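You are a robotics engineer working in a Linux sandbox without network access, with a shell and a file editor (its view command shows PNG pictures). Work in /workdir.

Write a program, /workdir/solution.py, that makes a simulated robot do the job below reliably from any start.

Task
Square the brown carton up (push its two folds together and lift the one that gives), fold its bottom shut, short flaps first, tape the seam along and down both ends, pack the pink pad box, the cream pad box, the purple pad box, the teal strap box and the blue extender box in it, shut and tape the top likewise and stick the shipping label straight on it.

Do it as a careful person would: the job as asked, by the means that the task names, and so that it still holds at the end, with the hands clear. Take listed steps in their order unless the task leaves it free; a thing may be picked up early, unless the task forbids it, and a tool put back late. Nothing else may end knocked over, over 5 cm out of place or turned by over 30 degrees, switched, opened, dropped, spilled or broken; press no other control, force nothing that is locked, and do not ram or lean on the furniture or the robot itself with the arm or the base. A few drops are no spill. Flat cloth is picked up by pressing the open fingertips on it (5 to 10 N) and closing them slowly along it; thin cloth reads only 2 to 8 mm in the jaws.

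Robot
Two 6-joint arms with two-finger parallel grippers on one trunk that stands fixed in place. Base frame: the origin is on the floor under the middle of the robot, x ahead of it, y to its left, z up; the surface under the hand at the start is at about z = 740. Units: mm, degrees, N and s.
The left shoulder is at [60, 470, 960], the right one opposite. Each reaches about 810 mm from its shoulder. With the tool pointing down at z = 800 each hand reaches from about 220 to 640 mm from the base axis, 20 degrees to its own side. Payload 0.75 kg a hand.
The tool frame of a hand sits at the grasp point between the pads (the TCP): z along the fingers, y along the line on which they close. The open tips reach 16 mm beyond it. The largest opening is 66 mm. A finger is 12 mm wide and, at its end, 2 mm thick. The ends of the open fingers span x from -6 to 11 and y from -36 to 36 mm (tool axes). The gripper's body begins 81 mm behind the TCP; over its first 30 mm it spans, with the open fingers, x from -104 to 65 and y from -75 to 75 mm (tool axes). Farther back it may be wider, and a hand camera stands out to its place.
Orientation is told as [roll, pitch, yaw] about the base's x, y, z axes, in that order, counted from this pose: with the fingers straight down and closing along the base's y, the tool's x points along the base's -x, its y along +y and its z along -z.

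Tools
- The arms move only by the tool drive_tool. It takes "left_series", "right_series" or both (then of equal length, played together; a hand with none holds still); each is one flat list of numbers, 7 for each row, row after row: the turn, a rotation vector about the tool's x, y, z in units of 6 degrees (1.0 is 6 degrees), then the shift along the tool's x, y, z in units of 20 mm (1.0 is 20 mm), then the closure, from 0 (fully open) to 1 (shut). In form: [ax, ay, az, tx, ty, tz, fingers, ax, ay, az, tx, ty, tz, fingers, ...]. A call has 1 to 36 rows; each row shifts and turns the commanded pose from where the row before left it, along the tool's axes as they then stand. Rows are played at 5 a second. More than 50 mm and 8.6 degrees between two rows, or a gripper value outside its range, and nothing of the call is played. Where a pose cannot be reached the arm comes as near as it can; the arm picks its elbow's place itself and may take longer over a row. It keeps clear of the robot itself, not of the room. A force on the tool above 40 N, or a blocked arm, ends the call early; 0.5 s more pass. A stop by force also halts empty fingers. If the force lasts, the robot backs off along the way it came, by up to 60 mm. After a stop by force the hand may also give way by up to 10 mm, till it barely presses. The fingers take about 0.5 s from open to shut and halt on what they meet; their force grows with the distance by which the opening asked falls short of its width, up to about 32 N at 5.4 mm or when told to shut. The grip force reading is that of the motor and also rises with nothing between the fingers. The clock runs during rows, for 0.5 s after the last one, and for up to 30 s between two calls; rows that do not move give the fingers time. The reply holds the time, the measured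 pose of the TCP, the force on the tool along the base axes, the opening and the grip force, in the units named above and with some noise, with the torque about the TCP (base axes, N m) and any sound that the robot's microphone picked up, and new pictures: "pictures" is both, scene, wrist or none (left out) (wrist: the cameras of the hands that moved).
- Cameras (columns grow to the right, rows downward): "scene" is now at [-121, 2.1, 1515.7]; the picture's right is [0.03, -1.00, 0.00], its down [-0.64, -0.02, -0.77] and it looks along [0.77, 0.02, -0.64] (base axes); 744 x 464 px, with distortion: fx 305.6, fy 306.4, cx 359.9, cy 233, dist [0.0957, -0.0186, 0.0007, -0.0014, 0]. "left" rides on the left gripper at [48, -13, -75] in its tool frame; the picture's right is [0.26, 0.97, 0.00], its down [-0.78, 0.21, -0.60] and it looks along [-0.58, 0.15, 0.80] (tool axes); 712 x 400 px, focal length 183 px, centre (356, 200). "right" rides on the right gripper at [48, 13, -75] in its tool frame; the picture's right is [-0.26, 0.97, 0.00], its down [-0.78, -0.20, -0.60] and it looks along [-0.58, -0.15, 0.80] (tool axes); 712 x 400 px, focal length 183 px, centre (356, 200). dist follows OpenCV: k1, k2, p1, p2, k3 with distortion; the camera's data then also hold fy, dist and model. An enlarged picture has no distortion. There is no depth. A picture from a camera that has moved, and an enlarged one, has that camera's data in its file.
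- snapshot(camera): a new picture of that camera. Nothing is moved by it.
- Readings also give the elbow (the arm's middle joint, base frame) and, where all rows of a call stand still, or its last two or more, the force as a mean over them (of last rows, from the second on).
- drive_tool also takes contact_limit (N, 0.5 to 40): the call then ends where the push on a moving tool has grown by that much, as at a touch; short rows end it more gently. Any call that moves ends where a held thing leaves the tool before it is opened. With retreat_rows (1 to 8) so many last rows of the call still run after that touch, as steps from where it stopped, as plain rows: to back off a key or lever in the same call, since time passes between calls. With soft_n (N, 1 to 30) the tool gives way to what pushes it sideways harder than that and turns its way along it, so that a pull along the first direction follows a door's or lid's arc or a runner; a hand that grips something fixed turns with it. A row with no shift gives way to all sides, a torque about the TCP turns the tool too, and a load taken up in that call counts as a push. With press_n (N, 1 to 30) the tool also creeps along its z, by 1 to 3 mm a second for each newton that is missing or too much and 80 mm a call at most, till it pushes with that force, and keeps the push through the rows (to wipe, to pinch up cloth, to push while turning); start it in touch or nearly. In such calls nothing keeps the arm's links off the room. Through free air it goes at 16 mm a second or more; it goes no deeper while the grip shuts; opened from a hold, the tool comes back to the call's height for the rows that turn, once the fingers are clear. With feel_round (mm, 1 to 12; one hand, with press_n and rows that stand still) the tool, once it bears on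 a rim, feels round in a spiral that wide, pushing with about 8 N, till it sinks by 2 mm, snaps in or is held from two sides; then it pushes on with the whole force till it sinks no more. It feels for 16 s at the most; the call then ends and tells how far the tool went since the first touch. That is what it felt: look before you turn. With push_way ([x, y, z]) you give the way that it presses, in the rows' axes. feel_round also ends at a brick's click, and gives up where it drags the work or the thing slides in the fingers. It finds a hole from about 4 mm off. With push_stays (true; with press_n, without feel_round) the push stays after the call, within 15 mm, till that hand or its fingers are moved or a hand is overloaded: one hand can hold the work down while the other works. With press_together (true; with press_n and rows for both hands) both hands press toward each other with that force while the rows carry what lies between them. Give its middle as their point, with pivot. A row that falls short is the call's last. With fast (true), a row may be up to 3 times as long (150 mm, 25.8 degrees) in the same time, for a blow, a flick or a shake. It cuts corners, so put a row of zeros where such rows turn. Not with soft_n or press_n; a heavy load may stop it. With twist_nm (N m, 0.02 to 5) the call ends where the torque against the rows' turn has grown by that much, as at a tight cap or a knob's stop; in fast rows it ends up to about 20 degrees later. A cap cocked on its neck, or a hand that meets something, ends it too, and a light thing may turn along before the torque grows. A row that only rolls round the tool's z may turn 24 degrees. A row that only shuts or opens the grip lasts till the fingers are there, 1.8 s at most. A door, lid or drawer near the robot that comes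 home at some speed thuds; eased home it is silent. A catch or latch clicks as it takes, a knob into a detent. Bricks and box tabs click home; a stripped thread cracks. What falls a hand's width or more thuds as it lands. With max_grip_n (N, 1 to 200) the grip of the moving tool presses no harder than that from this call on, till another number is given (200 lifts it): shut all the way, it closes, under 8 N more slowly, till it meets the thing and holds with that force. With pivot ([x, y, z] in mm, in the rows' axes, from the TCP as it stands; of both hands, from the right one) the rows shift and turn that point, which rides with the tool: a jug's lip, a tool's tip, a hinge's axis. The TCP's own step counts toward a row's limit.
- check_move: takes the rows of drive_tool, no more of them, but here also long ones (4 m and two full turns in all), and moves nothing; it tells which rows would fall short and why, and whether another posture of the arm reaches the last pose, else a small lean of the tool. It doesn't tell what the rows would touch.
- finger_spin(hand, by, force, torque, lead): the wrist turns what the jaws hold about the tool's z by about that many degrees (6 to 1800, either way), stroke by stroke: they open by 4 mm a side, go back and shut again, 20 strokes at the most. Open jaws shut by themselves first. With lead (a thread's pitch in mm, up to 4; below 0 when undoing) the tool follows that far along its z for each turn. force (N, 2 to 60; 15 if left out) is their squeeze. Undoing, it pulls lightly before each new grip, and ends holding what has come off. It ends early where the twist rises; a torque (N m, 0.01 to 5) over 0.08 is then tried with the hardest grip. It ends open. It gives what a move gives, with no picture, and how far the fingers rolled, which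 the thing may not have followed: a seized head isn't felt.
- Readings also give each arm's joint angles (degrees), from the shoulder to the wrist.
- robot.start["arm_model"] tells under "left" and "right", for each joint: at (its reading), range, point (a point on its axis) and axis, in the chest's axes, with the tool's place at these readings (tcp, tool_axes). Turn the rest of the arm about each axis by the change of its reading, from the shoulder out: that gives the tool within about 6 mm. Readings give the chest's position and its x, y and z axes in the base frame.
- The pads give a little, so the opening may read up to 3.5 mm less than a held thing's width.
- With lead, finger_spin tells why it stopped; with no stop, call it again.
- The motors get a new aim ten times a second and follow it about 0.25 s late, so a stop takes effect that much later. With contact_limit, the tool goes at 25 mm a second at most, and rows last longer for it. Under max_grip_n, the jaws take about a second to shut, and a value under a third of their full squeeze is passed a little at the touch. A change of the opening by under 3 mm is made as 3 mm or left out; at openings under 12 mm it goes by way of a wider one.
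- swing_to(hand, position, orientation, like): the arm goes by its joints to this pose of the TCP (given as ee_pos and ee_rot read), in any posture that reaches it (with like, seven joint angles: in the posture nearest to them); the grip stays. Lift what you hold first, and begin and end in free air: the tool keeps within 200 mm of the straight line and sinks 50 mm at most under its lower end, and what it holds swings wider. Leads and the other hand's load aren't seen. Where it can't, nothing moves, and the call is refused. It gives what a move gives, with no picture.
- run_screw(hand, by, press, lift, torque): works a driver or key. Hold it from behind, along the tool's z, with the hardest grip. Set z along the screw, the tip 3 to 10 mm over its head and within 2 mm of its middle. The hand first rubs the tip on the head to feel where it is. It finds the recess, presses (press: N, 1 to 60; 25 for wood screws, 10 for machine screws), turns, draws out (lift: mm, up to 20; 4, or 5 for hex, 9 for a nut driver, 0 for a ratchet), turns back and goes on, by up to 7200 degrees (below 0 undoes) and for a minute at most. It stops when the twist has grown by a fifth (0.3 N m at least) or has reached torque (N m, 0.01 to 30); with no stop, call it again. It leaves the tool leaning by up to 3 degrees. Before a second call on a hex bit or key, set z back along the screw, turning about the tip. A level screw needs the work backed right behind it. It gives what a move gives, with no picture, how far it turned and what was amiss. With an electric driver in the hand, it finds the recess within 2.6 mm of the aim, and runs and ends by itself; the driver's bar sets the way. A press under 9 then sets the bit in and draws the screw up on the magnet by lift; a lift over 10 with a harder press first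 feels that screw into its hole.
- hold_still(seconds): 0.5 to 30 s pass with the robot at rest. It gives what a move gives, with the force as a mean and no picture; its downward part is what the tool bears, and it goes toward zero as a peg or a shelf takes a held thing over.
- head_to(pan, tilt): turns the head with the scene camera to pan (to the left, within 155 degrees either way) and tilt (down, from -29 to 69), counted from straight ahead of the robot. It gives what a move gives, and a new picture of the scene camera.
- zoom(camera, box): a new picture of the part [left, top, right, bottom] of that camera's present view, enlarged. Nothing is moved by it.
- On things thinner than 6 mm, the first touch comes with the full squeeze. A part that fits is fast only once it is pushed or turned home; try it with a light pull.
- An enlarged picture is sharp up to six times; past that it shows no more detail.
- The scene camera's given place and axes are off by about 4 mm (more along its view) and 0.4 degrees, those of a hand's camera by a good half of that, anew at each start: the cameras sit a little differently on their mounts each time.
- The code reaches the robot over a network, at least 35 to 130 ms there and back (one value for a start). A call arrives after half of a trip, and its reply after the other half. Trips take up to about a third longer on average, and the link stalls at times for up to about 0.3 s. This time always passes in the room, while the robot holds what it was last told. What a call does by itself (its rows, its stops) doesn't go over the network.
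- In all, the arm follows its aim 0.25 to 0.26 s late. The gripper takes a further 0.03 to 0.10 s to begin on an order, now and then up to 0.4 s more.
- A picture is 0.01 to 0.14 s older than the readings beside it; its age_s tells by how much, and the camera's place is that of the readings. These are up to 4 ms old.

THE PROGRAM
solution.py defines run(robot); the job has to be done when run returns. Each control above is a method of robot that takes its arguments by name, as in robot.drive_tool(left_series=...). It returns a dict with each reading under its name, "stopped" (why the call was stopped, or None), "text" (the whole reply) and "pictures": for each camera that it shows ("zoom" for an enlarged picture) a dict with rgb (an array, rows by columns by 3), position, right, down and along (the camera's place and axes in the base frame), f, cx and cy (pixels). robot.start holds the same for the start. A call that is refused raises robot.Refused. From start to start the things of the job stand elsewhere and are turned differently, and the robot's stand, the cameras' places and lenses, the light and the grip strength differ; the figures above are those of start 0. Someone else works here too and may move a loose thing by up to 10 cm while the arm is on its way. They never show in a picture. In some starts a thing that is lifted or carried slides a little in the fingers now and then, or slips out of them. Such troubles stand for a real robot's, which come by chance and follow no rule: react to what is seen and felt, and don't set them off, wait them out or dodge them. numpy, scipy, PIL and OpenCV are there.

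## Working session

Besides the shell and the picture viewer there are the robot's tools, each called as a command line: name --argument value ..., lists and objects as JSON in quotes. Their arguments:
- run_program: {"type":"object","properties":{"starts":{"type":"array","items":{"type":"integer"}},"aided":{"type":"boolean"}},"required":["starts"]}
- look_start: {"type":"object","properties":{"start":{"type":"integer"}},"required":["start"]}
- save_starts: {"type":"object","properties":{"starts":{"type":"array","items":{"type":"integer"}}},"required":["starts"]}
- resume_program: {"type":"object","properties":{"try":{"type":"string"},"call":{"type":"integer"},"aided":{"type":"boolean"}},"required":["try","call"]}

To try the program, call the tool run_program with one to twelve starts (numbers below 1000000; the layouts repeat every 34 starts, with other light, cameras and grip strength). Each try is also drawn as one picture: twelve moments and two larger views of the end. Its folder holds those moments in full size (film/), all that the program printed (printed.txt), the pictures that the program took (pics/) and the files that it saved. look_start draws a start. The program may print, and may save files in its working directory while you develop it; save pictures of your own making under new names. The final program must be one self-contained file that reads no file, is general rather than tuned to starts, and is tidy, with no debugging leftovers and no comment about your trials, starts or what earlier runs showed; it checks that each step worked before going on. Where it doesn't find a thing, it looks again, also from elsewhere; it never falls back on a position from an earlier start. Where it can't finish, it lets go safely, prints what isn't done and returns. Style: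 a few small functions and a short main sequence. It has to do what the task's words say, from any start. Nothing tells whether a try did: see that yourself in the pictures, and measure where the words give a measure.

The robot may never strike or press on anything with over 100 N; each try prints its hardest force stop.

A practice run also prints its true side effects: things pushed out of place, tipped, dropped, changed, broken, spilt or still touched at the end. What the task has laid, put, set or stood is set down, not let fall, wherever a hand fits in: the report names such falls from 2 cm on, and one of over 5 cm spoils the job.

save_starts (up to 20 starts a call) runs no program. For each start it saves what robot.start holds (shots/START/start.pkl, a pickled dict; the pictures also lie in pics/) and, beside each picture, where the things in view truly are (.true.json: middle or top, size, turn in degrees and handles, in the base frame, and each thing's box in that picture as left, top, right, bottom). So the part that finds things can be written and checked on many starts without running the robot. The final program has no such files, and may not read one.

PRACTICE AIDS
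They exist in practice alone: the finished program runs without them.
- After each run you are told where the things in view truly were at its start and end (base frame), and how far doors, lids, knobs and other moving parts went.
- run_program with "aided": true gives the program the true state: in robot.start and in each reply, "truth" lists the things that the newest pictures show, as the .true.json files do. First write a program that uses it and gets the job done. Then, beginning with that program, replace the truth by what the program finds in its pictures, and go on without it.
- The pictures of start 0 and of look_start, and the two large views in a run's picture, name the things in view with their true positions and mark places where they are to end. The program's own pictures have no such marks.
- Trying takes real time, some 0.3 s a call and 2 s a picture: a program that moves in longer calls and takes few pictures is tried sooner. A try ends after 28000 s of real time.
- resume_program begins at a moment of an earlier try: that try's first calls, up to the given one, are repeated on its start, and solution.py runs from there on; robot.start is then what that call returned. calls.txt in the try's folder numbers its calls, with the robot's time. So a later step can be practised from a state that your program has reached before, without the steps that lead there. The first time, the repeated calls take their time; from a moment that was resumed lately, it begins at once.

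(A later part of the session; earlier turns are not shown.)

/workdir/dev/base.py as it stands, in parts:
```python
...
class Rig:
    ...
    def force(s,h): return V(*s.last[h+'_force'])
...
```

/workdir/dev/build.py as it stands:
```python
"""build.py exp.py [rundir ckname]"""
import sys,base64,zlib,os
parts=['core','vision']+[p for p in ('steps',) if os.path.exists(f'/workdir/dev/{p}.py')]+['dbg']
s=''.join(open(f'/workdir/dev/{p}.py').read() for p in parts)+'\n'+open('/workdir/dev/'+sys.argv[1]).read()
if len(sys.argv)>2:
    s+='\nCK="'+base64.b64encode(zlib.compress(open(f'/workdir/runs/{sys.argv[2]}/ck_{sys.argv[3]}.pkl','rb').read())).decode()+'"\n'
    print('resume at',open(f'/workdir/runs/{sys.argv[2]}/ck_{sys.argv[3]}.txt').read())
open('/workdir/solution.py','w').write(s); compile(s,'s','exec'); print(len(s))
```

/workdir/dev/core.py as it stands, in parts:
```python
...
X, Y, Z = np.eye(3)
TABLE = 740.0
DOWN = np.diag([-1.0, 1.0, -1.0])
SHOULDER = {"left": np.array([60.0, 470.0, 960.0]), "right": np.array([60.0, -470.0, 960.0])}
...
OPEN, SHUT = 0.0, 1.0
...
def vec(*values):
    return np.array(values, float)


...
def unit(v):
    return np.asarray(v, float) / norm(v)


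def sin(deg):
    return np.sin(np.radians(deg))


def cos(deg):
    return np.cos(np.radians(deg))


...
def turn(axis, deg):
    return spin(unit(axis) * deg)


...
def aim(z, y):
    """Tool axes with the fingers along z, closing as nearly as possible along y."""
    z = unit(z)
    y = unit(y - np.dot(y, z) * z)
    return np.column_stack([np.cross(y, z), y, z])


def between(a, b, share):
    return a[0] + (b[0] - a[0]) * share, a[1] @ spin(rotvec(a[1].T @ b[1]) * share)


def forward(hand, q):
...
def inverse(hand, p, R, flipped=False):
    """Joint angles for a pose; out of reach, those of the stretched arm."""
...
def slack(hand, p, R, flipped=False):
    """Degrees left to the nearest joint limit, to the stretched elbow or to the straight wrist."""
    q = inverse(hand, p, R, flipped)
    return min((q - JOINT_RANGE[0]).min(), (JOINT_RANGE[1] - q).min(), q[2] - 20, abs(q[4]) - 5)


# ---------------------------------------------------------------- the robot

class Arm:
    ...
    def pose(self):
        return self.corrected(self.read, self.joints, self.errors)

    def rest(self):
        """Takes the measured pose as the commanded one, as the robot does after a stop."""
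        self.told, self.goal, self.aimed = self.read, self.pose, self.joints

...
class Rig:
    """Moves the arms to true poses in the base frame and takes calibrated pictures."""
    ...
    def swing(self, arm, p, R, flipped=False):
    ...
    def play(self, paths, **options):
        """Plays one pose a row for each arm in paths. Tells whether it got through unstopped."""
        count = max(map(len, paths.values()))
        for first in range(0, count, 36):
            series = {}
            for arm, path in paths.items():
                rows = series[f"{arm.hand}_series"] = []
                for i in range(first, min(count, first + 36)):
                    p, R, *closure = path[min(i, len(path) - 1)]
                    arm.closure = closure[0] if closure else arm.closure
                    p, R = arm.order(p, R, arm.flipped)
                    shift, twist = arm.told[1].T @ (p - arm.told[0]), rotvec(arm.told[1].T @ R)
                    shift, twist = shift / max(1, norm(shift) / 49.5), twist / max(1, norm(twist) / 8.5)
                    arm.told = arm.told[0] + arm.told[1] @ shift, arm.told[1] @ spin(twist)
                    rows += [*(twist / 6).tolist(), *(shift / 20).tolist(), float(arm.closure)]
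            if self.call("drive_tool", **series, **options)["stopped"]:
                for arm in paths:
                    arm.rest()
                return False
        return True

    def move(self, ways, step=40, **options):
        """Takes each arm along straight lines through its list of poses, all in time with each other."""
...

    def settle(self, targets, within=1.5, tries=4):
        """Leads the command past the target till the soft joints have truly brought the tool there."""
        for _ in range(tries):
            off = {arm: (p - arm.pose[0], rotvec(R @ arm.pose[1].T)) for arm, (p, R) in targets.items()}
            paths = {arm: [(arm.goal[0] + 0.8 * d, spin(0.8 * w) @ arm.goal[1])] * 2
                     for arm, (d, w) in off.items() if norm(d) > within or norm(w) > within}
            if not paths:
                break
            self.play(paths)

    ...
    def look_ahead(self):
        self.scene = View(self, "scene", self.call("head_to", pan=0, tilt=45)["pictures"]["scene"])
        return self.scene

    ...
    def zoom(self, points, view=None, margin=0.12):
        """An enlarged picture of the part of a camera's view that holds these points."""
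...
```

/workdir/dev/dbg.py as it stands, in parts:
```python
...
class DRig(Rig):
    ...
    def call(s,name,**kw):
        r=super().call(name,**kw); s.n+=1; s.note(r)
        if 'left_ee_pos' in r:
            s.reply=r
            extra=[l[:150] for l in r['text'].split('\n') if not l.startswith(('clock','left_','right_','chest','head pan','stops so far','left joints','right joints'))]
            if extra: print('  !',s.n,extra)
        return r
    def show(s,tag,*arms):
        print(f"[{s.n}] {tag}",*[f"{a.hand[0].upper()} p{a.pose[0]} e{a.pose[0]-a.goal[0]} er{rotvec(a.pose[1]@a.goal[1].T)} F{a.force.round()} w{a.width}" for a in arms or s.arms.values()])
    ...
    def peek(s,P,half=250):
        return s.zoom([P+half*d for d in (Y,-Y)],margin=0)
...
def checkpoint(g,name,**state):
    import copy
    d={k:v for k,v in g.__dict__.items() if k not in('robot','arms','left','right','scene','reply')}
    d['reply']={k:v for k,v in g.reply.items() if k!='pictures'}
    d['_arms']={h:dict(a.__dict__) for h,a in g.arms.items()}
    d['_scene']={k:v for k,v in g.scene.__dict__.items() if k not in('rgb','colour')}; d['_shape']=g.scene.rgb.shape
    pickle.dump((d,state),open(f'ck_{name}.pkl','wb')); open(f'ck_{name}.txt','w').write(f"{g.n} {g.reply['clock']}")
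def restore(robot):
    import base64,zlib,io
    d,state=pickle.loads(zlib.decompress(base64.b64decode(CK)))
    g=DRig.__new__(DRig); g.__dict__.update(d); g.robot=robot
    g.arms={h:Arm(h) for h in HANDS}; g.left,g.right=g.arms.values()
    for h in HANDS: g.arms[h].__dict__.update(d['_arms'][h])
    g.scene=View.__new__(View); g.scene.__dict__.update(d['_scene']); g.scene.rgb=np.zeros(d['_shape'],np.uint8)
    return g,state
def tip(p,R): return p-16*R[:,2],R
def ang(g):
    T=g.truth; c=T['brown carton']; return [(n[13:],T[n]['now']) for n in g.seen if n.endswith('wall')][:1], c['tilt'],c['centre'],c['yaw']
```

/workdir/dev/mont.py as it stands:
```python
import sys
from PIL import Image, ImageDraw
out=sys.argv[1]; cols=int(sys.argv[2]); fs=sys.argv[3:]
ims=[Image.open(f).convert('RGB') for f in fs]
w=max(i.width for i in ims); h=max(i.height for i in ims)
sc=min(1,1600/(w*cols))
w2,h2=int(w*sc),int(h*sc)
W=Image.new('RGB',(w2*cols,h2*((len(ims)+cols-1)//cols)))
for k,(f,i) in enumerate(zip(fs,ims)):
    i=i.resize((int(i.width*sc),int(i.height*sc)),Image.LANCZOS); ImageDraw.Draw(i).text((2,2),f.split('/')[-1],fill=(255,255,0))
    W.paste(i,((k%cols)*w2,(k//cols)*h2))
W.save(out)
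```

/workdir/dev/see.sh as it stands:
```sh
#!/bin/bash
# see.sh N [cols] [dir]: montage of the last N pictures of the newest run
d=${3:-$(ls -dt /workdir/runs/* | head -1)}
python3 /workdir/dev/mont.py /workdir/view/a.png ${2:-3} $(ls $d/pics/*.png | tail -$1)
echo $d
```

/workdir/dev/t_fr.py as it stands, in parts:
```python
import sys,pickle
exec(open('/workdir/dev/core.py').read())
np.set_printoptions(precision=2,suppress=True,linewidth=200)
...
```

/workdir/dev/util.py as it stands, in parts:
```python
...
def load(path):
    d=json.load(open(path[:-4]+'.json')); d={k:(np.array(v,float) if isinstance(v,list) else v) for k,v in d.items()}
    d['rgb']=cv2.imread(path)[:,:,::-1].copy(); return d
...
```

View /workdir/view/a.png

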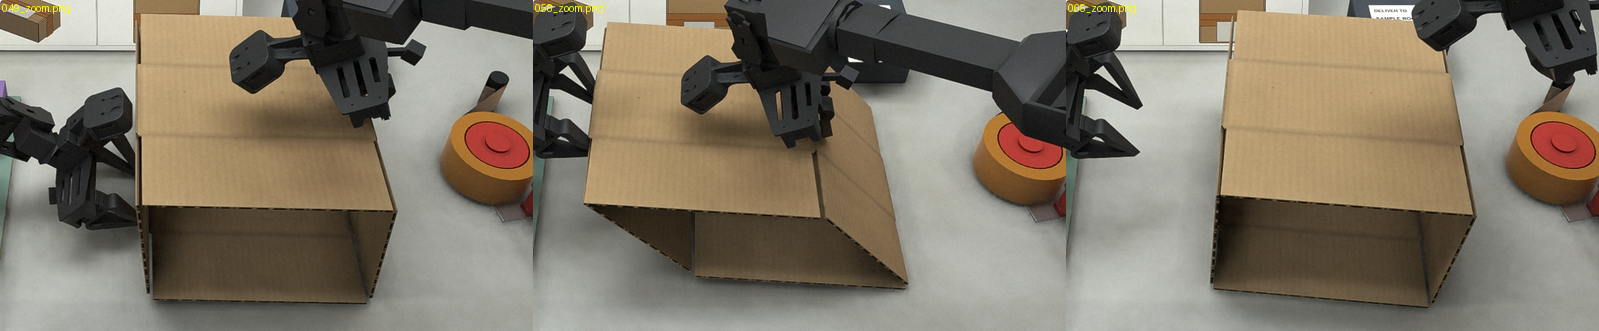

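```bash
cd /workdir && cat > dev/lay.py <<'EOF'
import json,glob,numpy as np
def truth(s):
    T={}
    for f in glob.glob(f'/workdir/shots/{s}/pics/*.true.json'):
        d=json.load(open(f))
        for t in (d if isinstance(d,list) else d['things']): T[t['name']]=t
    return T
if __name__=='__main__':
  for s in range(34):
    T=truth(s); c=T['brown carton']; a=np.radians(c['yaw']); u=np.array([np.cos(a),np.sin(a)]); v=np.array([-u[1],u[0]]); C=np.array(c['centre'][:2])+85*u
    def rel(n):
        if n not in T: return '-'
        d=np.array(T[n]['centre'][:2])-C; return f"{d@u:4.0f},{d@v:4.0f},{(T[n]['yaw']-c['yaw']+180)%360-180:4.0f}"
    print(s,f"C {C[0]:.0f},{C[1]:.0f},{c['yaw']:.0f} board",rel('goods board'),'gun',rel('red tape gun'),'lab',rel('shipping label'))
EOF
python3 dev/lay.py
```

```text
0 C 391,-129,-111 board -362, -69,  10 gun - lab  -25, 340,  -4
1 C 410,-60,-87 board -351,  47,  -5 gun - lab  213, 257, -16Traceback (most recent call last):
  File "/workdir/dev/lay.py", line 10, in <module>
    T=truth(s); c=T['brown carton']; a=np.radians(c['yaw']); u=np.array([np.cos(a),np.sin(a)]); v=np.array([-u[1],u[0]]); C=np.array(c['centre'][:2])+85*u
                  ~^^^^^^^^^^^^^^^^
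KeyError: 'brown carton'
```

```bash
cd /workdir && python3 - <<'EOF'
import sys; sys.path.insert(0,'dev')
from lay import *
OFF={'front top flap':(-85,94),'front bottom flap':(-85,-94),'back wall':(85,0),'back bottom flap':(85,-94),'left wall':(-120,0),'left bottom flap':(-120,-90),'left top flap':(-120,90),'back top flap':(85,94)}
L={}
for s in range(34):
    T=truth(s); yaw=T.get('brown carton',T.get('brown carton inside',{})).get('yaw')
    k=[k for k in OFF if 'brown carton '+k in T][0]; t=T['brown carton '+k]
    if yaw is None:
        ax=np.array(t['axis'][:2]); h=np.degrees(np.arctan2(ax[1],ax[0]))+(90 if 'wall' in k else 0); yaw=(h+180)%180-180
    a=np.radians(yaw); u=np.array([np.cos(a),np.sin(a)]); v=np.array([-u[1],u[0]]); C=np.array(t['centre'][:2])-OFF[k][0]*u-OFF[k][1]*v
    def rel(n):
        if n not in T: return '-'
        d=np.array(T[n]['centre'][:2])-C; return f"{d@u:.0f},{d@v:.0f},{(T[n]['yaw']-yaw+90)%180-90:.0f}"
    L[s]=dict(C=C.tolist(),yaw=yaw,T={n:t for n,t in T.items() if not n.startswith('brown')})
    print(s,f"C {C[0]:.0f},{C[1]:.0f},{yaw:.0f} B",rel('goods board'),'G',rel('red tape gun'),'L',rel('shipping label'))
json.dump(L,open('dev/layouts.json','w'))
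EOF
```

```text
0 C 390,-129,-111 B -361,-68,10 G - L -25,341,-4
1 C 410,-60,-87 B -351,48,-5 G - L 213,258,-16
2 C 384,-237,-100 B -366,-25,10 G - L 96,218,3
3 C 484,-170,-83 B -346,53,-7 G - L 187,176,-12
4 C 460,-153,-79 B -322,94,-15 G - L 180,197,-26
5 C 446,-153,-77 B -305,90,-12 G - L 194,234,7
6 C 420,-150,-90 B -390,3,1 G - L 125,234,0
7 C 431,-233,-81 B -369,115,11 G - L 125,213,-4
8 C 454,-61,-109 B -404,-51,18 G - L 38,232,25
9 C 450,-58,-94 B -341,21,4 G - L 148,246,0
10 C 470,-250,-90 B -380,25,0 G - L 125,234,0
11 C 489,-73,-86 B -352,30,-4 G - L 143,181,-18
12 C 422,-158,-81 B -347,119,11 G - L 158,241,-9
13 C 442,-172,-93 B -409,-17,7 G - L 88,249,21
14 C 416,-77,-76 B -340,114,-14 G - L 216,231,-21
15 C 449,-295,-94 B -402,-42,4 G - L 73,264,-20
16 C 380,-12,-81 B -316,104,-14 G - L 172,202,-47
17 C 424,-128,-77 B -360,88,3 G - L 180,239,-16
18 C 378,-143,-102 B - G - L 107,316,4
19 C 490,-96,-90 B -359,-31,2 G - L 138,239,37
20 C 499,-138,-77 B -340,26,-7 G - L 187,180,-18
21 C 448,-266,-81 B -323,62,-14 G - L 125,237,-33
22 C 475,-116,-76 B -343,54,-14 G - L 229,193,-6
23 C 442,-130,-110 B - G 269,146,-67 L 29,314,8
24 C 405,-81,-87 B -391,66,-12 G - L 115,234,18
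25 C 418,-109,-81 B -330,79,-9 G - L 225,269,-6
26 C 432,-239,-84 B - G - L 112,229,13
27 C 455,-215,-100 B -330,-22,6 G - L 109,253,2
28 C 420,-50,-90 B -380,25,0 G - L 125,234,0
29 C 478,-169,-87 B -381,-15,-2 G - L 117,200,-11
30 C 402,-172,-95 B -412,9,8 G - L 100,322,30
31 C 434,-98,-83 B -324,51,-7 G - L 237,234,-3
32 C 398,-236,-114 B - G - L 12,334,39
33 C 470,-200,-90 B -331,56,12 G - L 125,234,0
```

```bash
cd /workdir
cat > dev/steps.py <<'EOF'


# ---------------------------------------------------------------- handling the carton

LONG, WIDE, DEEP, FLAP = 123.5, 88.5, 50.5, 86.5  # the carton's outer half sizes, and a flap's length


def tip(p, R, *closure):
    """The pose that puts the fingertips at p."""
    return (p - 16 * R[:, 2], R, *closure)


def clasp(arm, middle, R, swing, gap):
    """Open fingertips on this hand's end wall. R's x runs to the right end; swing leans the hand from straight down toward R's y."""
    inward = R[:, 0] * (1 if arm.hand == "left" else -1)
    along = R @ vec(0, sin(swing), -cos(swing))
    z, x = sin(55) * inward + cos(55) * along, sin(55) * along - cos(55) * inward
    return tip(middle - (LONG + 2 + gap) * inward, aim(z, np.cross(z, x)), OPEN)
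EOF
python3 - <<'EOF'
import re
s=open('/workdir/dev/dbg.py').read().replace("def tip(p,R): return p-16*R[:,2],R\n","")
s+='''def flaps(g): return ' '.join(f"{n[13:].replace(' flap','').replace('bottom','b').replace('top','t').replace(' ','.')}={g.truth[n]['now']:.0f}" for n in sorted(g.seen) if 'now' in g.truth[n])
'''
open('/workdir/dev/dbg.py','w').write(s)
EOF
cat > dev/e11.py <<'EOF'
def run(robot):
    g,st=restore(robot); L,Rt=g.left,g.right
    M=vec(437,-145,TABLE+88.5); R0=turn(Z,-95); arms=(L,Rt)
    for a in arms:
        print(a.hand,a.flipped,[(round(slack(a.hand,*clasp(a,M,R0,s,0)[:2],False)),round(slack(a.hand,*clasp(a,M,R0,s,0)[:2],True))) for s in (60,30,0,-30)],inverse(a.hand,*clasp(a,M,R0,55,0)[:2]))
    g.move({a:[(a.goal[0]+80*Z,a.goal[1],OPEN),clasp(a,M+130*Z,R0,30,40),clasp(a,M,R0,55,20)] for a in arms}); g.show('pre')
    g.move({a:[clasp(a,M,R0,55,-10)] for a in arms},step=6); g.show('sq'); g.look_ahead(); g.peek(M,330); print(ang(g))
    W=vec(400,-150,TABLE+137)
    def at(k,lift,gap=-10):
        rho=90*k; m=M+(W-M)*k; m[2]=TABLE+137*sin(rho)+88.5*cos(rho)+lift
        return {a:clasp(a,m,turn(Z,-95+20*k),55-rho,gap) for a in arms}
    P=[at(0,8),at(0,16)]+[at(k,25) for k in np.linspace(0,1,19)]+[at(1,15)]
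    g.play({a:[p[a] for p in P] for a in arms}); g.show('turned'); print(ang(g)); g.peek(W,330)
    g.play({a:[at(1,l)[a] for l in (10,6,3,0,-2)] for a in arms}); g.show('down'); print(ang(g))
    g.move({a:[at(1,-2,8)[a]] for a in arms},step=5)
    g.move({a:[at(1,20,40)[a],at(1,150,60)[a]] for a in arms}); g.peek(W,330); print(ang(g),flaps(g))
    checkpoint(g,'up',W=W)
EOF
python3 dev/build.py e11.py 019_start6 sq
```

```text
resume at 50 83.8
32937
```

resume_program --try "019_start6" --call 50 --aided true

```text
start 6: the program ran to its end; ended at 100 s after 10 calls; force stops 2, the hardest at 40 N; side effects: none; picture: runs/020_start6/film.png
truly, at the start (base frame, mm): brown carton middle [420.0, -65.0, 742.0], turned -90.0 degrees; pink pad box middle [493.0, 284.0, 767.0], turned 3.0 degrees; brown carton inside top [375.0, -65.0, 828.0], turned -90.0 degrees; cream pad box middle [348.0, 282.0, 767.0], turned -2.0 degrees; purple pad box middle [538.0, 198.0, 767.0], turned 1.0 degrees; teal strap box middle [415.0, 197.0, 764.0], turned 4.0 degrees; blue extender box middle [303.0, 196.0, 764.0], turned -3.0 degrees; shipping label middle [654.0, -275.0, 815.0], turned -90.0 degrees; goods board middle [423.0, 240.0, 744.0], turned -89.0 degrees; brown carton left bottom flap middle [330.0, -30.0, 749.0], turned to 0.0 degrees (shut 90.0, open 0.0); brown carton front bottom flap middle [326.0, -65.0, 742.0], turned to 0.0 degrees (shut 90.0, open 0.0); brown carton left wall middle [420.0, -30.0, 749.0], turned to 2.0 degrees (shut 90.0, open 0.0); brown carton back bottom flap middle [326.0, -235.0, 752.0], turned to 0.0 degrees (shut 90.0, open 0.0); brown carton back wall middle [420.0, -235.0, 752.0], turned to 178.0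 degrees (shut 90.0, open 0.0); brown carton left top flap middle [510.0, -30.0, 749.0], turned to 0.0 degrees (shut 90.0, open 0.0); brown carton front top flap middle [514.0, -65.0, 742.0], turned to 0.0 degrees (shut 90.0, open 0.0)
truly, at the end (base frame, mm): brown carton middle [433.0, -143.0, 742.0], turned -95.0 degrees; pink pad box middle [493.0, 284.0, 767.0], turned 3.0 degrees; cream pad box middle [348.0, 282.0, 767.0], turned -2.0 degrees; purple pad box middle [538.0, 198.0, 767.0], turned 1.0 degrees; teal strap box middle [415.0, 197.0, 764.0], turned 4.0 degrees; blue extender box middle [303.0, 196.0, 764.0], turned -3.0 degrees; shipping label middle [654.0, -275.0, 815.0], turned -90.0 degrees; brown carton right top flap middle [511.0, -275.0, 828.0], turned to 0.0 degrees (shut 90.0, open 0.0); brown carton right wall middle [421.0, -267.0, 829.0], turned to 88.5 degrees (shut 90.0, open 0.0); brown carton left wall middle [444.0, -24.0, 829.0], turned to 88.5 degrees (shut 90.0, open 0.0); brown carton left bottom flap middle [354.0, -17.0, 829.0], turned to 1.3 degrees (shut 90.0, open 0.0); brown carton back top flap middle [526.0, -156.0, 915.0], turned to 0.0 degrees (shut 90.0, open 0.0); brown carton back wall middle [432.0, -148.0, 915.0], turned to 91.5 degrees (shut 90.0, open 0.0); brown carton back bottom flap middle [339.0, -139.0, 916.0], turned to -0.6 degrees (shut 90.0, open 0.0); brown carton right bottom flap middle [332.0, -258.0, 828.0], turned to -0.0 degrees (shut 90.0, open 0.0); brown carton left top flap middle [534.0, -33.0, 829.0], turned to 0.0 degrees (shut 90.0, open 0.0)
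truly, parts that move: brown carton left bottom flap turns from 90 (shut) to 0 (open) degrees: 0 at the start, 0 to 1.4 on the way, 1.3 at the end; brown carton front bottom flap turns from 90 (shut) to 0 (open) degrees: 0 at the start, 0 to 0.7 on the way, 0.7 at the end; brown carton left wall turns from 90 (shut) to 0 (open) degrees: 2 at the start, 2 to 135 on the way, 88.5 at the end; brown carton back bottom flap turns from 90 (shut) to 0 (open) degrees: 0 at the start, -0.6 to 0 on the way, -0.6 at the end; brown carton back wall turns from 90 (shut) to 0 (open) degrees: 178 at the start, 45 to 178 on the way, 91.5 at the end; brown carton left top flap turns from 90 (shut) to 0 (open) degrees: 0 at the start, 0 to 0 on the way, 0 at the end; brown carton front top flap turns from 90 (shut) to 0 (open) degrees: 0 at the start, 0 to 0 on the way, 0 at the end; brown carton right wall turns from 90 (shut) to 0 (open) degrees: 47.7 at the start, 47.7 to 135 on the way, 88.5 at the end
left False [(22, 26), (12, 25), (23, 23), (10, 10)] [ -45.2   42.9   99.9 -147.7   37.  -139.8]
right False [(37, 37), (5, 44), (36, 44), (34, 31)] [  7.4  28.7 140.8 128.9  63.9 128.5]
  ! 51 ['right hand out of reach, approached as far as the arm can: row 16 (row 16: joint 6 at its end (1 is at the shoulder); short by 4.0 mm and 1.0 degrees)']
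[51] pre L p[474.5  62.  913.3] e[31.1 48.4 79.5] er[ 4.8 16.1  0.9] F[ 4. -2.  4.] w66.0 R p[ 417.2 -317.5  948.9] e[  1.5 -15.2 115.1] er[ 2.6 18.1  0.4] F[ 2. -1.  4.] w65.5
[52] sq L p[469.1  32.9 902.9] e[28.4 49.1 69.1] er[ 5.2 16.7  1.5] F[-10.  10.   5.] w66.0 R p[ 421.1 -287.6  945.4] e[  2.8 -15.1 111.7] er[ 2.4 18.4  0.4] F[-9. -4.  2.] w65.5
([('left wall', 88.5)], 0, [433.0, -143.0, 742.0], -95.0)
[55] turned L p[419.7  19.2 975.3] e[47.9 43.6 75.8] er[ 6.8 17.5  0.3] F[10. -8.  2.] w66.0 R p[ 458.5 -286.7 1001.6] e[ 20.1 -13.9 102.1] er[ 2.7 19.3  1. ] F[ 4. -2.  4.] w65.5
([('left wall', 88.5)], 0, [433.0, -143.0, 742.0], -95.0)
[57] down L p[417.   21.6 961.5] e[45.2 46.  78.9] er[ 6.6 17.2  0.8] F[10. -5.  2.] w66.0 R p[ 452.  -286.9  985.5] e[ 13.6 -14.1 103. ] er[ 2.7 19.9  1. ] F[4. 0. 4.] w65.5
([('left wall', 88.5)], 0, [433.0, -143.0, 742.0], -95.0)
  ! 59 ['right hand out of reach, approached as far as the arm can: row 1 (row 1: joint 5 at its end (1 is at the shoulder); short by 14.0 mm and 0.0 degrees)']
([('right wall', 88.5)], 0, [433.0, -143.0, 742.0], -95.0) back.b=-1 back.t=0 back.wall=92 left.b=1 left.t=0 left.wall=88 right.b=-0 right.t=0 right.wall=88
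```

```bash
cd /workdir && dev/see.sh 3 3
```

```text
/workdir/runs/020_start6
```

View /workdir/view/a.png

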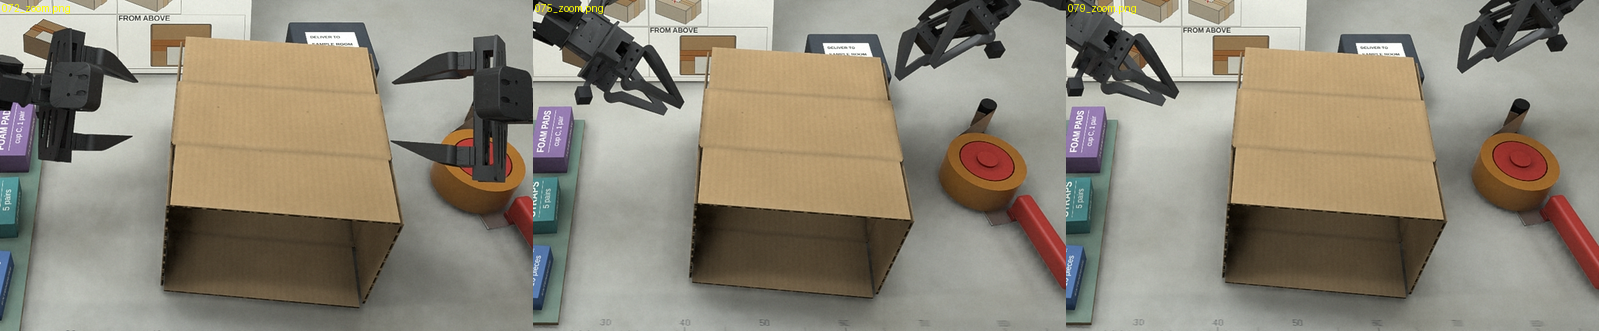

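```bash
cd /workdir
python3 - <<'EOF'
s=open('/workdir/dev/core.py').read()
s=s.replace('''# ---------------------------------------------------------------- the robot
''','''def ease(hand, way, flipped):
    """The least slack along straight lines through some poses."""
    poses = [between(a, b, k / 6) for a, b in zip(way, way[1:]) for k in range(6)] + [way[-1][:2]]
    jump = np.abs(np.diff([inverse(hand, *pose, flipped) for pose in poses], axis=0)).max(initial=0)
    return min(slack(hand, *pose, flipped) for pose in poses) - max(0, jump - 60)


def rising(hand, pose, flipped):
    """Poses from this one up into the free air, with the wrist held still."""
    q, path = inverse(hand, *pose[:2], flipped), [pose[:2]]
    while path[-1][0][2] < FREE_AIR and len(path) < 16:
        slopes = np.column_stack([forward(hand, q + d)[0] - path[-1][0] for d in np.eye(6)[:3]])
        back = unit((SHOULDER[hand] - path[-1][0]) * vec(1, 1, 0)) * np.interp(path[-1][0][2], [900, 1100], [4, 16])
        step = np.linalg.solve(slopes, 32 * Z + back)
        q[:3] += step / max(1, np.abs(step).max() / 7)
        path.append(forward(hand, q))
    return path


# ---------------------------------------------------------------- the robot
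''')
s=s.replace("TABLE = 740.0\n","TABLE, FREE_AIR = 740.0, 1080.0\n")
s=s.replace('''            if self.call("drive_tool", **series, **options)["stopped"]:
''','''            reply = self.call("drive_tool", **series, **options)
            if reply["stopped"] or "out of reach" in reply["text"]:
''')
s=s.replace('''    def settle(self, targets''','''    def leave(self, *arms):
        """Lifts the arms into the free air."""
        paths = {arm: rising(arm.hand, arm.goal, arm.flipped)[1:] for arm in arms if arm.goal[0][2] < FREE_AIR}
        if paths:
            self.play(paths)

    def enter(self, ways):
        """Brings each arm from above to the first of its poses, in the posture that suits them all."""
        self.leave(*ways)
        paths = {}
        for arm, way in ways.items():
            flipped = ease(arm.hand, way, True) > ease(arm.hand, way, False)
            paths[arm] = [(*pose, *way[0][2:]) for pose in rising(arm.hand, way[0], flipped)[::-1]]
            self.swing(arm, *paths[arm][0][:2], flipped)
        return self.play(paths)

    def settle(self, targets''')
open('/workdir/dev/core.py','w').write(s)
s=open('/workdir/dev/dbg.py').read().replace("l[:150]","l[:260]")
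open('/workdir/dev/dbg.py','w').write(s)
EOF
cat > dev/e11.py <<'EOF'
def run(robot):
    g,st=restore(robot); L,Rt=g.left,g.right
    M=vec(437,-145,TABLE+88.5); R0=turn(Z,-95); arms=(L,Rt)
    W=vec(400,-150,TABLE+137)
    def at(k,lift,gap=-10):
        rho=90*k; m=M+(W-M)*k; m[2]=TABLE+137*sin(rho)+88.5*cos(rho)+lift
        return {a:clasp(a,m,turn(Z,-95+20*k),55-rho,gap) for a in arms}
    P=[at(0,8),at(0,16)]+[at(k,25) for k in np.linspace(0,1,19)]+[at(1,15)]
    ways={a:[at(0,0,25)[a]]+[p[a] for p in P] for a in arms}
    print([(ease(a.hand,ways[a],False),ease(a.hand,ways[a],True)) for a in arms])
    g.enter(ways); g.show('pre')
    g.move({a:[clasp(a,M,R0,55,-10)] for a in arms},step=6); g.show('sq'); g.look_ahead(); g.peek(M,330); print(ang(g))
    g.play({a:[p[a] for p in P] for a in arms}); g.show('turned'); print(ang(g)); g.peek(W,330)
    g.play({a:[at(1,l)[a] for l in (10,6,3,0,-2)] for a in arms}); g.show('down'); print(ang(g))
    g.move({a:[at(1,-2,8)[a],at(1,10,30)[a]] for a in arms},step=5)
    g.leave(*arms); g.peek(W,330); print(ang(g),flaps(g))
    checkpoint(g,'up',W=W)
EOF
python3 dev/build.py e11.py 019_start6 sq
```

```text
resume at 50 83.8
34526
```

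resume_program --try "019_start6" --call 50 --aided true

```text
start 6: the program ran to its end; ended at 110 s after 13 calls; force stops 3, the hardest at 43 N; side effects: none; picture: runs/021_start6/film.png
truly, at the start (base frame, mm): brown carton middle [420.0, -65.0, 742.0], turned -90.0 degrees; pink pad box middle [493.0, 284.0, 767.0], turned 3.0 degrees; brown carton inside top [375.0, -65.0, 828.0], turned -90.0 degrees; cream pad box middle [348.0, 282.0, 767.0], turned -2.0 degrees; purple pad box middle [538.0, 198.0, 767.0], turned 1.0 degrees; teal strap box middle [415.0, 197.0, 764.0], turned 4.0 degrees; blue extender box middle [303.0, 196.0, 764.0], turned -3.0 degrees; shipping label middle [654.0, -275.0, 815.0], turned -90.0 degrees; goods board middle [423.0, 240.0, 744.0], turned -89.0 degrees; brown carton left bottom flap middle [330.0, -30.0, 749.0], turned to 0.0 degrees (shut 90.0, open 0.0); brown carton front bottom flap middle [326.0, -65.0, 742.0], turned to 0.0 degrees (shut 90.0, open 0.0); brown carton left wall middle [420.0, -30.0, 749.0], turned to 2.0 degrees (shut 90.0, open 0.0); brown carton back bottom flap middle [326.0, -235.0, 752.0], turned to 0.0 degrees (shut 90.0, open 0.0); brown carton back wall middle [420.0, -235.0, 752.0], turned to 178.0 degrees (shut 90.0, open 0.0); brown carton left top flap middle [510.0, -30.0, 749.0], turned to 0.0 degrees (shut 90.0, open 0.0); brown carton front top flap middle [514.0, -65.0, 742.0], turned to 0.0 degrees (shut 90.0, open 0.0)
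truly, at the end (base frame, mm): brown carton middle [417.0, -156.0, 742.0], turned -85.0 degrees; pink pad box middle [493.0, 284.0, 767.0], turned 3.0 degrees; cream pad box middle [348.0, 282.0, 767.0], turned -2.0 degrees; purple pad box middle [538.0, 198.0, 767.0], turned 1.0 degrees; teal strap box middle [415.0, 197.0, 764.0], turned 4.0 degrees; blue extender box middle [303.0, 196.0, 764.0], turned -3.0 degrees; shipping label middle [654.0, -275.0, 815.0], turned -90.0 degrees; brown carton back wall middle [418.0, -160.0, 915.0], turned to 91.5 degrees (shut 90.0, open 0.0); brown carton back bottom flap middle [324.0, -168.0, 914.0], turned to 1.6 degrees (shut 90.0, open 0.0); brown carton back top flap middle [511.0, -151.0, 915.0], turned to 0.0 degrees (shut 90.0, open 0.0); brown carton left bottom flap middle [317.0, -46.0, 829.0], turned to 1.1 degrees (shut 90.0, open 0.0); brown carton right wall middle [429.0, -279.0, 829.0], turned to 88.5 degrees (shut 90.0, open 0.0); brown carton right bottom flap middle [339.0, -287.0, 828.0], turned to -0.0 degrees (shut 90.0, open 0.0); brown carton left wall middle [406.0, -37.0, 829.0], turned to 88.5 degrees (shut 90.0, open 0.0); brown carton right top flap middle [518.0, -271.0, 828.0], turned to 0.0 degrees (shut 90.0, open 0.0); brown carton left top flap middle [496.0, -28.0, 829.0], turned to -0.0 degrees (shut 90.0, open 0.0)
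truly, parts that move: brown carton left bottom flap turns from 90 (shut) to 0 (open) degrees: 0 at the start, 0 to 1.3 on the way, 1.1 at the end; brown carton front bottom flap turns from 90 (shut) to 0 (open) degrees: 0 at the start, 0 to 0 on the way, 0 at the end; brown carton left wall turns from 90 (shut) to 0 (open) degrees: 2 at the start, 2 to 92.4 on the way, 88.5 at the end; brown carton back bottom flap turns from 90 (shut) to 0 (open) degrees: 0 at the start, -0.6 to 3.7 on the way, 1.6 at the end; brown carton back wall turns from 90 (shut) to 0 (open) degrees: 178 at the start, 87.6 to 178 on the way, 91.5 at the end; brown carton left top flap turns from 90 (shut) to 0 (open) degrees: 0 at the start, 0 to 0 on the way, -0 at the end; brown carton front top flap turns from 90 (shut) to 0 (open) degrees: 0 at the start, 0 to 0 on the way, 0 at the end; brown carton right wall turns from 90 (shut) to 0 (open) degrees: 88.5 at the start, 88.5 to 92.4 on the way, 88.5 at the end
[(np.float64(-302.08722125112695), np.float64(15.423951877781533)), (np.float64(-302.5206284118662), np.float64(7.245127566078466))]
[54] pre L p[442.6  16.4 834.4] e[-1.2 -2.2  0.6] er[-0.3 -0.2  0. ] F[-8.  9.  6.] w66.0 R p[ 416.9 -305.5  837.4] e[1.6 1.8 3.7] er[ 0.1 -0.4  0.4] F[-5. -2.  7.] w65.5
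[55] sq L p[448.7  -5.8 829.4] e[ 7.9 10.4 -4.3] er[0.8 0.4 1.3] F[-9. 23.  7.] w66.0 R p[ 425.3 -282.8  832.5] e[  7.  -10.4  -1.2] er[-0.4 -0.1 -1.9] F[ -8. -14.   6.] w65.5
([('right wall', 89.3)], 0, [434.0, -142.0, 742.0], -94.0)
  ! 58 ['stopped in row 22 (right hand): the force on the tool passed its limit at 40 N (the readings are from after the stop); the commanded pose is now the measured one']
[58] turned L p[375.8 -21.5 908.3] e[0. 0. 0.] er[0. 0. 0.] F[-1.  2.  0.] w66.0 R p[ 447.2 -269.7  949.9] e[0. 0. 0.] er[0. 0. 0.] F[ 1. -2.  2.] w64.9
([('left wall', 92.4)], 0, [416.0, -155.0, 742.0], -85.0)
  ! 60 ['stopped in row 3 (right hand): the force on the tool passed its limit at 43 N (the readings are from after the stop); the commanded pose is now the measured one']
[60] down L p[377.1 -21.9 907.6] e[0. 0. 0.] er[0. 0. 0.] F[ 1.  1. -0.] w66.0 R p[ 448.7 -270.   949.8] e[0. 0. 0.] er[0. 0. 0.] F[-0. -1.  3.] w65.1
([('left wall', 92.3)], 0, [417.0, -156.0, 742.0], -85.0)
  ! 61 ['stopped in row 14 (right hand): the force on the tool passed its limit at 40 N (the readings are from after the stop); the commanded pose is now the measured one']
([('back wall', 91.5)], 0, [417.0, -156.0, 742.0], -85.0) back.b=2 back.t=0 back.wall=92 left.b=1 left.t=-0 left.wall=88 right.b=-0 right.t=0 right.wall=88
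```

```bash
cd /workdir && dev/see.sh 3 3
```

```text
/workdir/runs/021_start6
```

View /workdir/view/a.png

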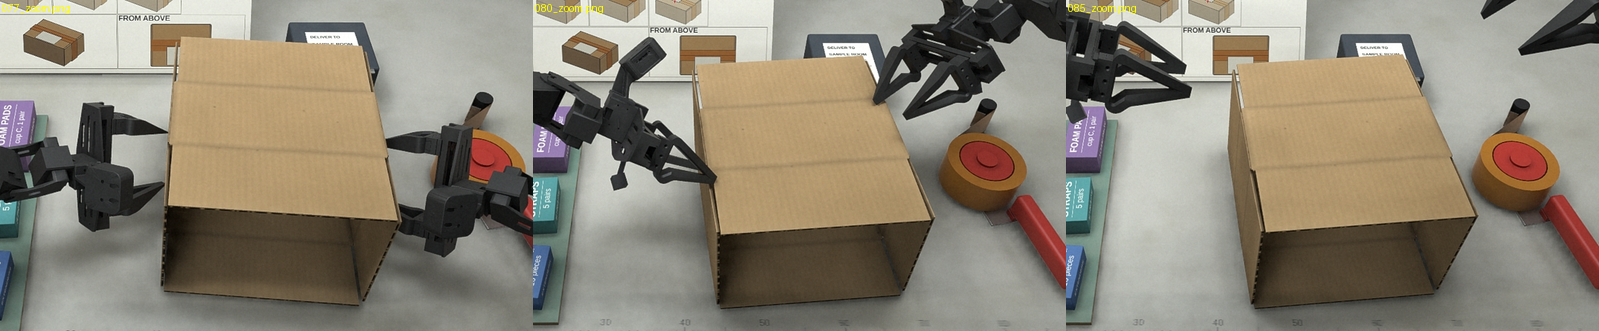

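```bash
cd /workdir && ls runs/021_start6/film; tail -13 runs/021_start6/calls.txt | cut -c1-150; python3 - <<'EOF'
import cv2,glob,numpy as np
f=sorted(glob.glob('/workdir/runs/021_start6/film/*.png')); im=[cv2.imread(x) for x in f]; print(im[0].shape)
h,w=im[0].shape[:2]
c=[cv2.resize(i[int(h*.3):int(h*.95),int(w*.3):int(w*.85)],None,fx=1,fy=1) for i in im[4:12]]
cv2.imwrite('/workdir/view/a.png',np.vstack([np.hstack(c[:4]),np.hstack(c[4:])]))
EOF
```

```text
00_84s.png
01_89s.png
02_89s.png
03_95s.png
04_95s.png
05_98s.png
06_98s.png
07_104s.png
08_104s.png
09_110s.png
10_110s.png
11_110s.png
51 86.1 s drive_tool
52 88.9 s swing_to
53 92.7 s swing_to
54 95.5 s drive_tool
55 97.3 s drive_tool
56 98.4 s head_to
57 98.5 s zoom
58 103.8 s drive_tool
59 103.9 s zoom
60 105.2 s drive_tool
61 108.5 s drive_tool
62 110.3 s drive_tool
63 110.4 s zoom
(400, 640, 3)
```

View /workdir/view/a.png

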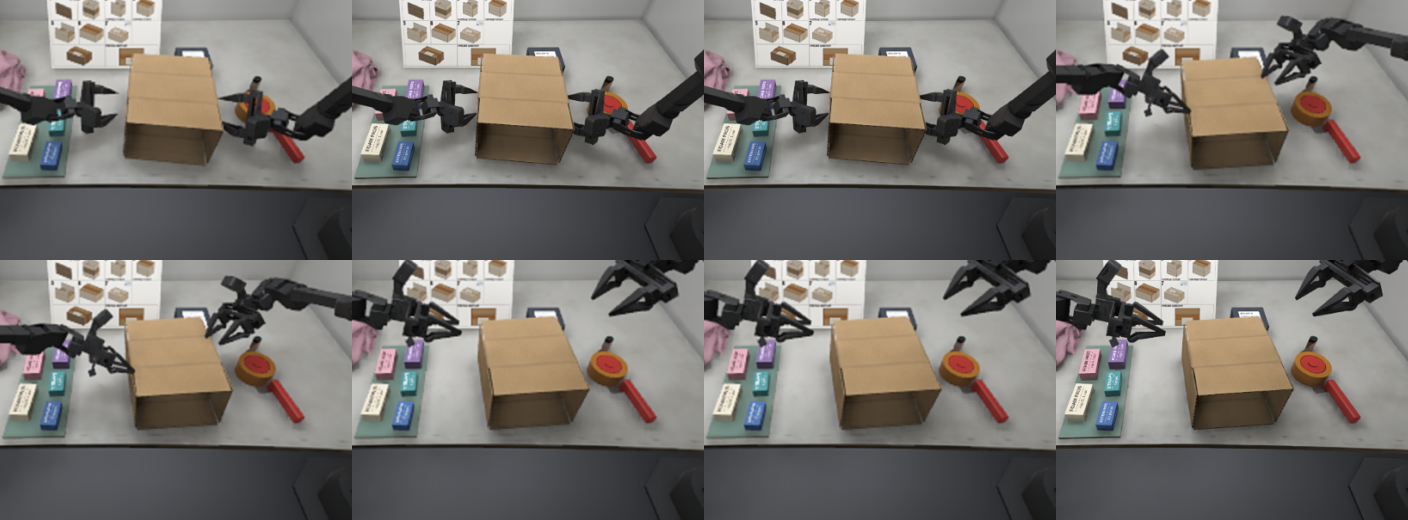

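```bash
cd /workdir && python3 - <<'EOF'
s=open('/workdir/dev/e11.py').read()
s=s[:s.index("    g.play({a:[p[a] for p in P]")]+'''    for i in range(0,len(P),3):
        ok=g.play({a:[p[a] for p in P[i:i+3]] for a in arms}); g.show(i); print('   ',L.joints,Rt.joints,ang(g))
        if not ok: break
    g.peek(W,330)
'''
s=s.replace("g.look_ahead(); g.peek(M,330);","g.look_ahead();")
open('/workdir/dev/e12.py','w').write(s)
EOF
python3 dev/build.py e12.py 019_start6 sq
```

```text
resume at 50 83.8
34353
```

resume_program --try "019_start6" --call 50 --aided true

```text
start 6: the program ran to its end; ended at 108 s after 15 calls; force stops 1, the hardest at 42 N; side effects: order carton back is still touched; order carton left is still touched; order carton back bottom is still touched; picture: runs/022_start6/film.png
truly, at the start (base frame, mm): brown carton middle [420.0, -65.0, 742.0], turned -90.0 degrees; pink pad box middle [493.0, 284.0, 767.0], turned 3.0 degrees; brown carton inside top [375.0, -65.0, 828.0], turned -90.0 degrees; cream pad box middle [348.0, 282.0, 767.0], turned -2.0 degrees; purple pad box middle [538.0, 198.0, 767.0], turned 1.0 degrees; teal strap box middle [415.0, 197.0, 764.0], turned 4.0 degrees; blue extender box middle [303.0, 196.0, 764.0], turned -3.0 degrees; shipping label middle [654.0, -275.0, 815.0], turned -90.0 degrees; goods board middle [423.0, 240.0, 744.0], turned -89.0 degrees; brown carton left bottom flap middle [330.0, -30.0, 749.0], turned to 0.0 degrees (shut 90.0, open 0.0); brown carton front bottom flap middle [326.0, -65.0, 742.0], turned to 0.0 degrees (shut 90.0, open 0.0); brown carton left wall middle [420.0, -30.0, 749.0], turned to 2.0 degrees (shut 90.0, open 0.0); brown carton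 back bottom flap middle [326.0, -235.0, 752.0], turned to 0.0 degrees (shut 90.0, open 0.0); brown carton back wall middle [420.0, -235.0, 752.0], turned to 178.0 degrees (shut 90.0, open 0.0); brown carton left top flap middle [510.0, -30.0, 749.0], turned to 0.0 degrees (shut 90.0, open 0.0); brown carton front top flap middle [514.0, -65.0, 742.0], turned to 0.0 degrees (shut 90.0, open 0.0)
truly, at the end (base frame, mm): brown carton middle [418.0, -155.0, 742.0], turned -85.0 degrees; pink pad box middle [493.0, 284.0, 767.0], turned 3.0 degrees; cream pad box middle [348.0, 282.0, 767.0], turned -2.0 degrees; purple pad box middle [538.0, 198.0, 767.0], turned 1.0 degrees; teal strap box middle [415.0, 197.0, 764.0], turned 4.0 degrees; blue extender box middle [303.0, 196.0, 764.0], turned -3.0 degrees; shipping label middle [654.0, -275.0, 815.0], turned -90.0 degrees; brown carton left wall middle [407.0, -29.0, 828.0], turned to 92.5 degrees (shut 90.0, open 0.0); brown carton left bottom flap middle [318.0, -38.0, 829.0], turned to 1.3 degrees (shut 90.0, open 0.0); brown carton right wall middle [428.0, -272.0, 829.0], turned to 92.5 degrees (shut 90.0, open 0.0); brown carton back wall middle [417.0, -147.0, 915.0], turned to 87.5 degrees (shut 90.0, open 0.0); brown carton right top flap middle [517.0, -265.0, 828.0], turned to 0.0 degrees (shut 90.0, open 0.0); brown carton back bottom flap middle [324.0, -155.0, 912.0], turned to 4.2 degrees (shut 90.0, open 0.0); brown carton back top flap middle [511.0, -139.0, 915.0], turned to 0.0 degrees (shut 90.0, open 0.0); brown carton left top flap middle [497.0, -22.0, 828.0], turned to -0.0 degrees (shut 90.0, open 0.0); brown carton right bottom flap middle [338.0, -280.0, 828.0], turned to -0.0 degrees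 (shut 90.0, open 0.0)
truly, parts that move: brown carton left bottom flap turns from 90 (shut) to 0 (open) degrees: 0 at the start, 0 to 1.3 on the way, 1.3 at the end; brown carton front bottom flap turns from 90 (shut) to 0 (open) degrees: 0 at the start, 0 to 0 on the way, 0 at the end; brown carton left wall turns from 90 (shut) to 0 (open) degrees: 2 at the start, 2 to 92.6 on the way, 92.5 at the end; brown carton back bottom flap turns from 90 (shut) to 0 (open) degrees: 0 at the start, -0.6 to 4.2 on the way, 4.2 at the end; brown carton back wall turns from 90 (shut) to 0 (open) degrees: 178 at the start, 87.4 to 178 on the way, 87.5 at the end; brown carton left top flap turns from 90 (shut) to 0 (open) degrees: 0 at the start, 0 to 0 on the way, -0 at the end; brown carton front top flap turns from 90 (shut) to 0 (open) degrees: 0 at the start, 0 to 0 on the way, 0 at the end; brown carton right wall turns from 90 (shut) to 0 (open) degrees: 88.5 at the start, 88.5 to 92.6 on the way, 92.5 at the end
41.3  98.9  39.  -32.7  38.2] [  8.9  24.  140.3 -50.3 -58.1 -49.9] ([('left wall', 89.6)], 0, [433.0, -140.0, 742.0], -95.0)
[58] 3 L p[440.8  -4.6 883.6] e[12.1 12.5 -9.3] er[ 1.3 -0.2  1.5] F[ 1. 13. -9.] w66.0 R p[ 428.2 -282.   892.8] e[ 7.  -7.8 -0.1] er[-0.5 -0.5 -1.1] F[-1. -9. -8.] w65.5
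    [-47.6  34.   98.4  59.5 -21.9   4.6] [  6.3  14.6 134.1 -75.8 -49.1 -14.5] ([('left wall', 91.5)], 0, [431.0, -145.0, 742.0], -93.0)
[59] 6 L p[427.7  -7.2 911. ] e[10.7 11.  -7.4] er[ 1.3 -0.6  1.1] F[ 0. 12. -7.] w66.0 R p[ 430.  -284.3  917.9] e[ 5.4 -9.  -0.6] er[-0.7 -1.1 -0.9] F[-1. -7. -8.] w65.5
    [-47.9  29.9  95.7  94.5 -20.1 -44. ] [  4.5  12.1 125.1 -99.9 -52.4  18.6] ([('left wall', 91.8)], 0, [426.0, -149.0, 742.0], -89.0)
[60] 9 L p[412.7 -12.7 926.7] e[ 7.   6.8 -6.8] er[ 0.8 -0.5  0.9] F[-2.  8. -8.] w66.0 R p[ 432.4 -285.2  934. ] e[ 4.3 -9.5  0.5] er[-0.7 -0.7 -1. ] F[-10.  -6.   1.] w65.5
    [-47.9  28.6  92.7 113.  -26.1 -76.8] [   3.8   14.4  114.6 -115.4  -62.6   43.8] ([('left wall', 92.4)], 0, [420.0, -155.0, 742.0], -86.0)
[61] 12 L p[395.6 -20.7 938.7] e[1.1 0.3 1.7] er[ 0.1 -0.1  0.2] F[-12.  12.   1.] w66.0 R p[ 434.  -277.1  939.5] e[ 2.3 -1.6  2.4] er[ 0.1 -0.7 -0. ] F[-10.  -1.   2.] w65.5
    [-47.7  28.7  90.1 116.7 -33.6 -95.4] [   4.9   20.7  103.5 -123.   -74.7   60.9] ([('right wall', 90.7)], 0, [417.0, -154.0, 742.0], -85.0)
[62] 15 L p[386.9 -21.3 933.5] e[3.6 1.3 4.6] er[-0.4 -0.6  0.5] F[-6.  6.  5.] w66.0 R p[ 440.4 -270.9  945.1] e[ 5.2  3.5 16.2] er[ 2.2 -2.9 -0. ] F[-10.  -2.  13.] w64.9
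    [ -46.5   30.3   90.   111.   -39.5 -103.2] [   5.8   27.5   92.7 -125.7  -86.    73.2] ([('left wall', 91.5)], 0, [417.0, -154.0, 742.0], -85.0)
[63] 18 L p[377.9 -20.1 910.8] e[6.1 4.3 1.3] er[-0.  -0.4  0.5] F[3. 1. 5.] w66.0 R p[ 447.5 -268.6  949.6] e[ 9.1  4.2 40.1] er[ 4.7 -5.7 -0.4] F[-14.  -6.  33.] w63.2
    [ -45.2   33.8   91.5  102.1  -44.9 -106.9] [   6.5   34.7   81.8 -126.4  -97.2   84. ] ([('left wall', 92.6)], 0, [417.0, -154.0, 742.0], -85.0)
  ! 64 ['stopped in row 1 (right hand): the force on the tool passed its limit at 42 N (the readings are from after the stop); the commanded pose is now the measured one']
[64] 21 L p[377.2 -20.4 908. ] e[0. 0. 0.] er[0. 0. 0.] F[-2.  2.  1.] w66.0 R p[ 447.5 -269.1  950. ] e[0. 0. 0.] er[0. 0. 0.] F[-3. -2.  3.] w64.9
    [ -45.2   34.3   91.5  101.1  -45.4 -107. ] [   6.3   34.9   81.8 -126.1  -97.5   83.5] ([('left wall', 92.5)], 0, [418.0, -155.0, 742.0], -85.0)
```

```bash
cd /workdir && cat > dev/e12.py <<'EOF'
def run(robot):
    g,st=restore(robot); L,Rt=g.left,g.right
    M=vec(437,-145,TABLE+88.5); R0=turn(Z,-95); arms=(L,Rt)
    g.enter({a:[clasp(a,M,R0,55,25),clasp(a,M,R0,-35,0)] for a in arms}); g.look_ahead()
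    def st(t): print(t,*[f"{a.pose[0]} e{a.pose[0]-a.goal[0]} F{a.force.round()}" for a in arms],g.truth['brown carton']['centre'][2],g.truth['brown carton']['tilt'])
    for gap in (5,-6,-12,-18,-24):
        g.move({a:[clasp(a,M,R0,55,gap)] for a in arms},step=4); st(gap)
        g.move({a:[clasp(a,M+20*Z,R0,55,gap)] for a in arms},step=3); st(' up')
        if gap==-18: g.zoom([L.pose[0]+50*Y,L.pose[0]-60*Y]); g.zoom([Rt.pose[0]+50*Y,Rt.pose[0]-60*Y]); g.peek(M,330)
        g.move({a:[clasp(a,M,R0,55,gap)] for a in arms},step=4)
EOF
python3 dev/build.py e12.py 019_start6 sq
```

```text
resume at 50 83.8
34231
```

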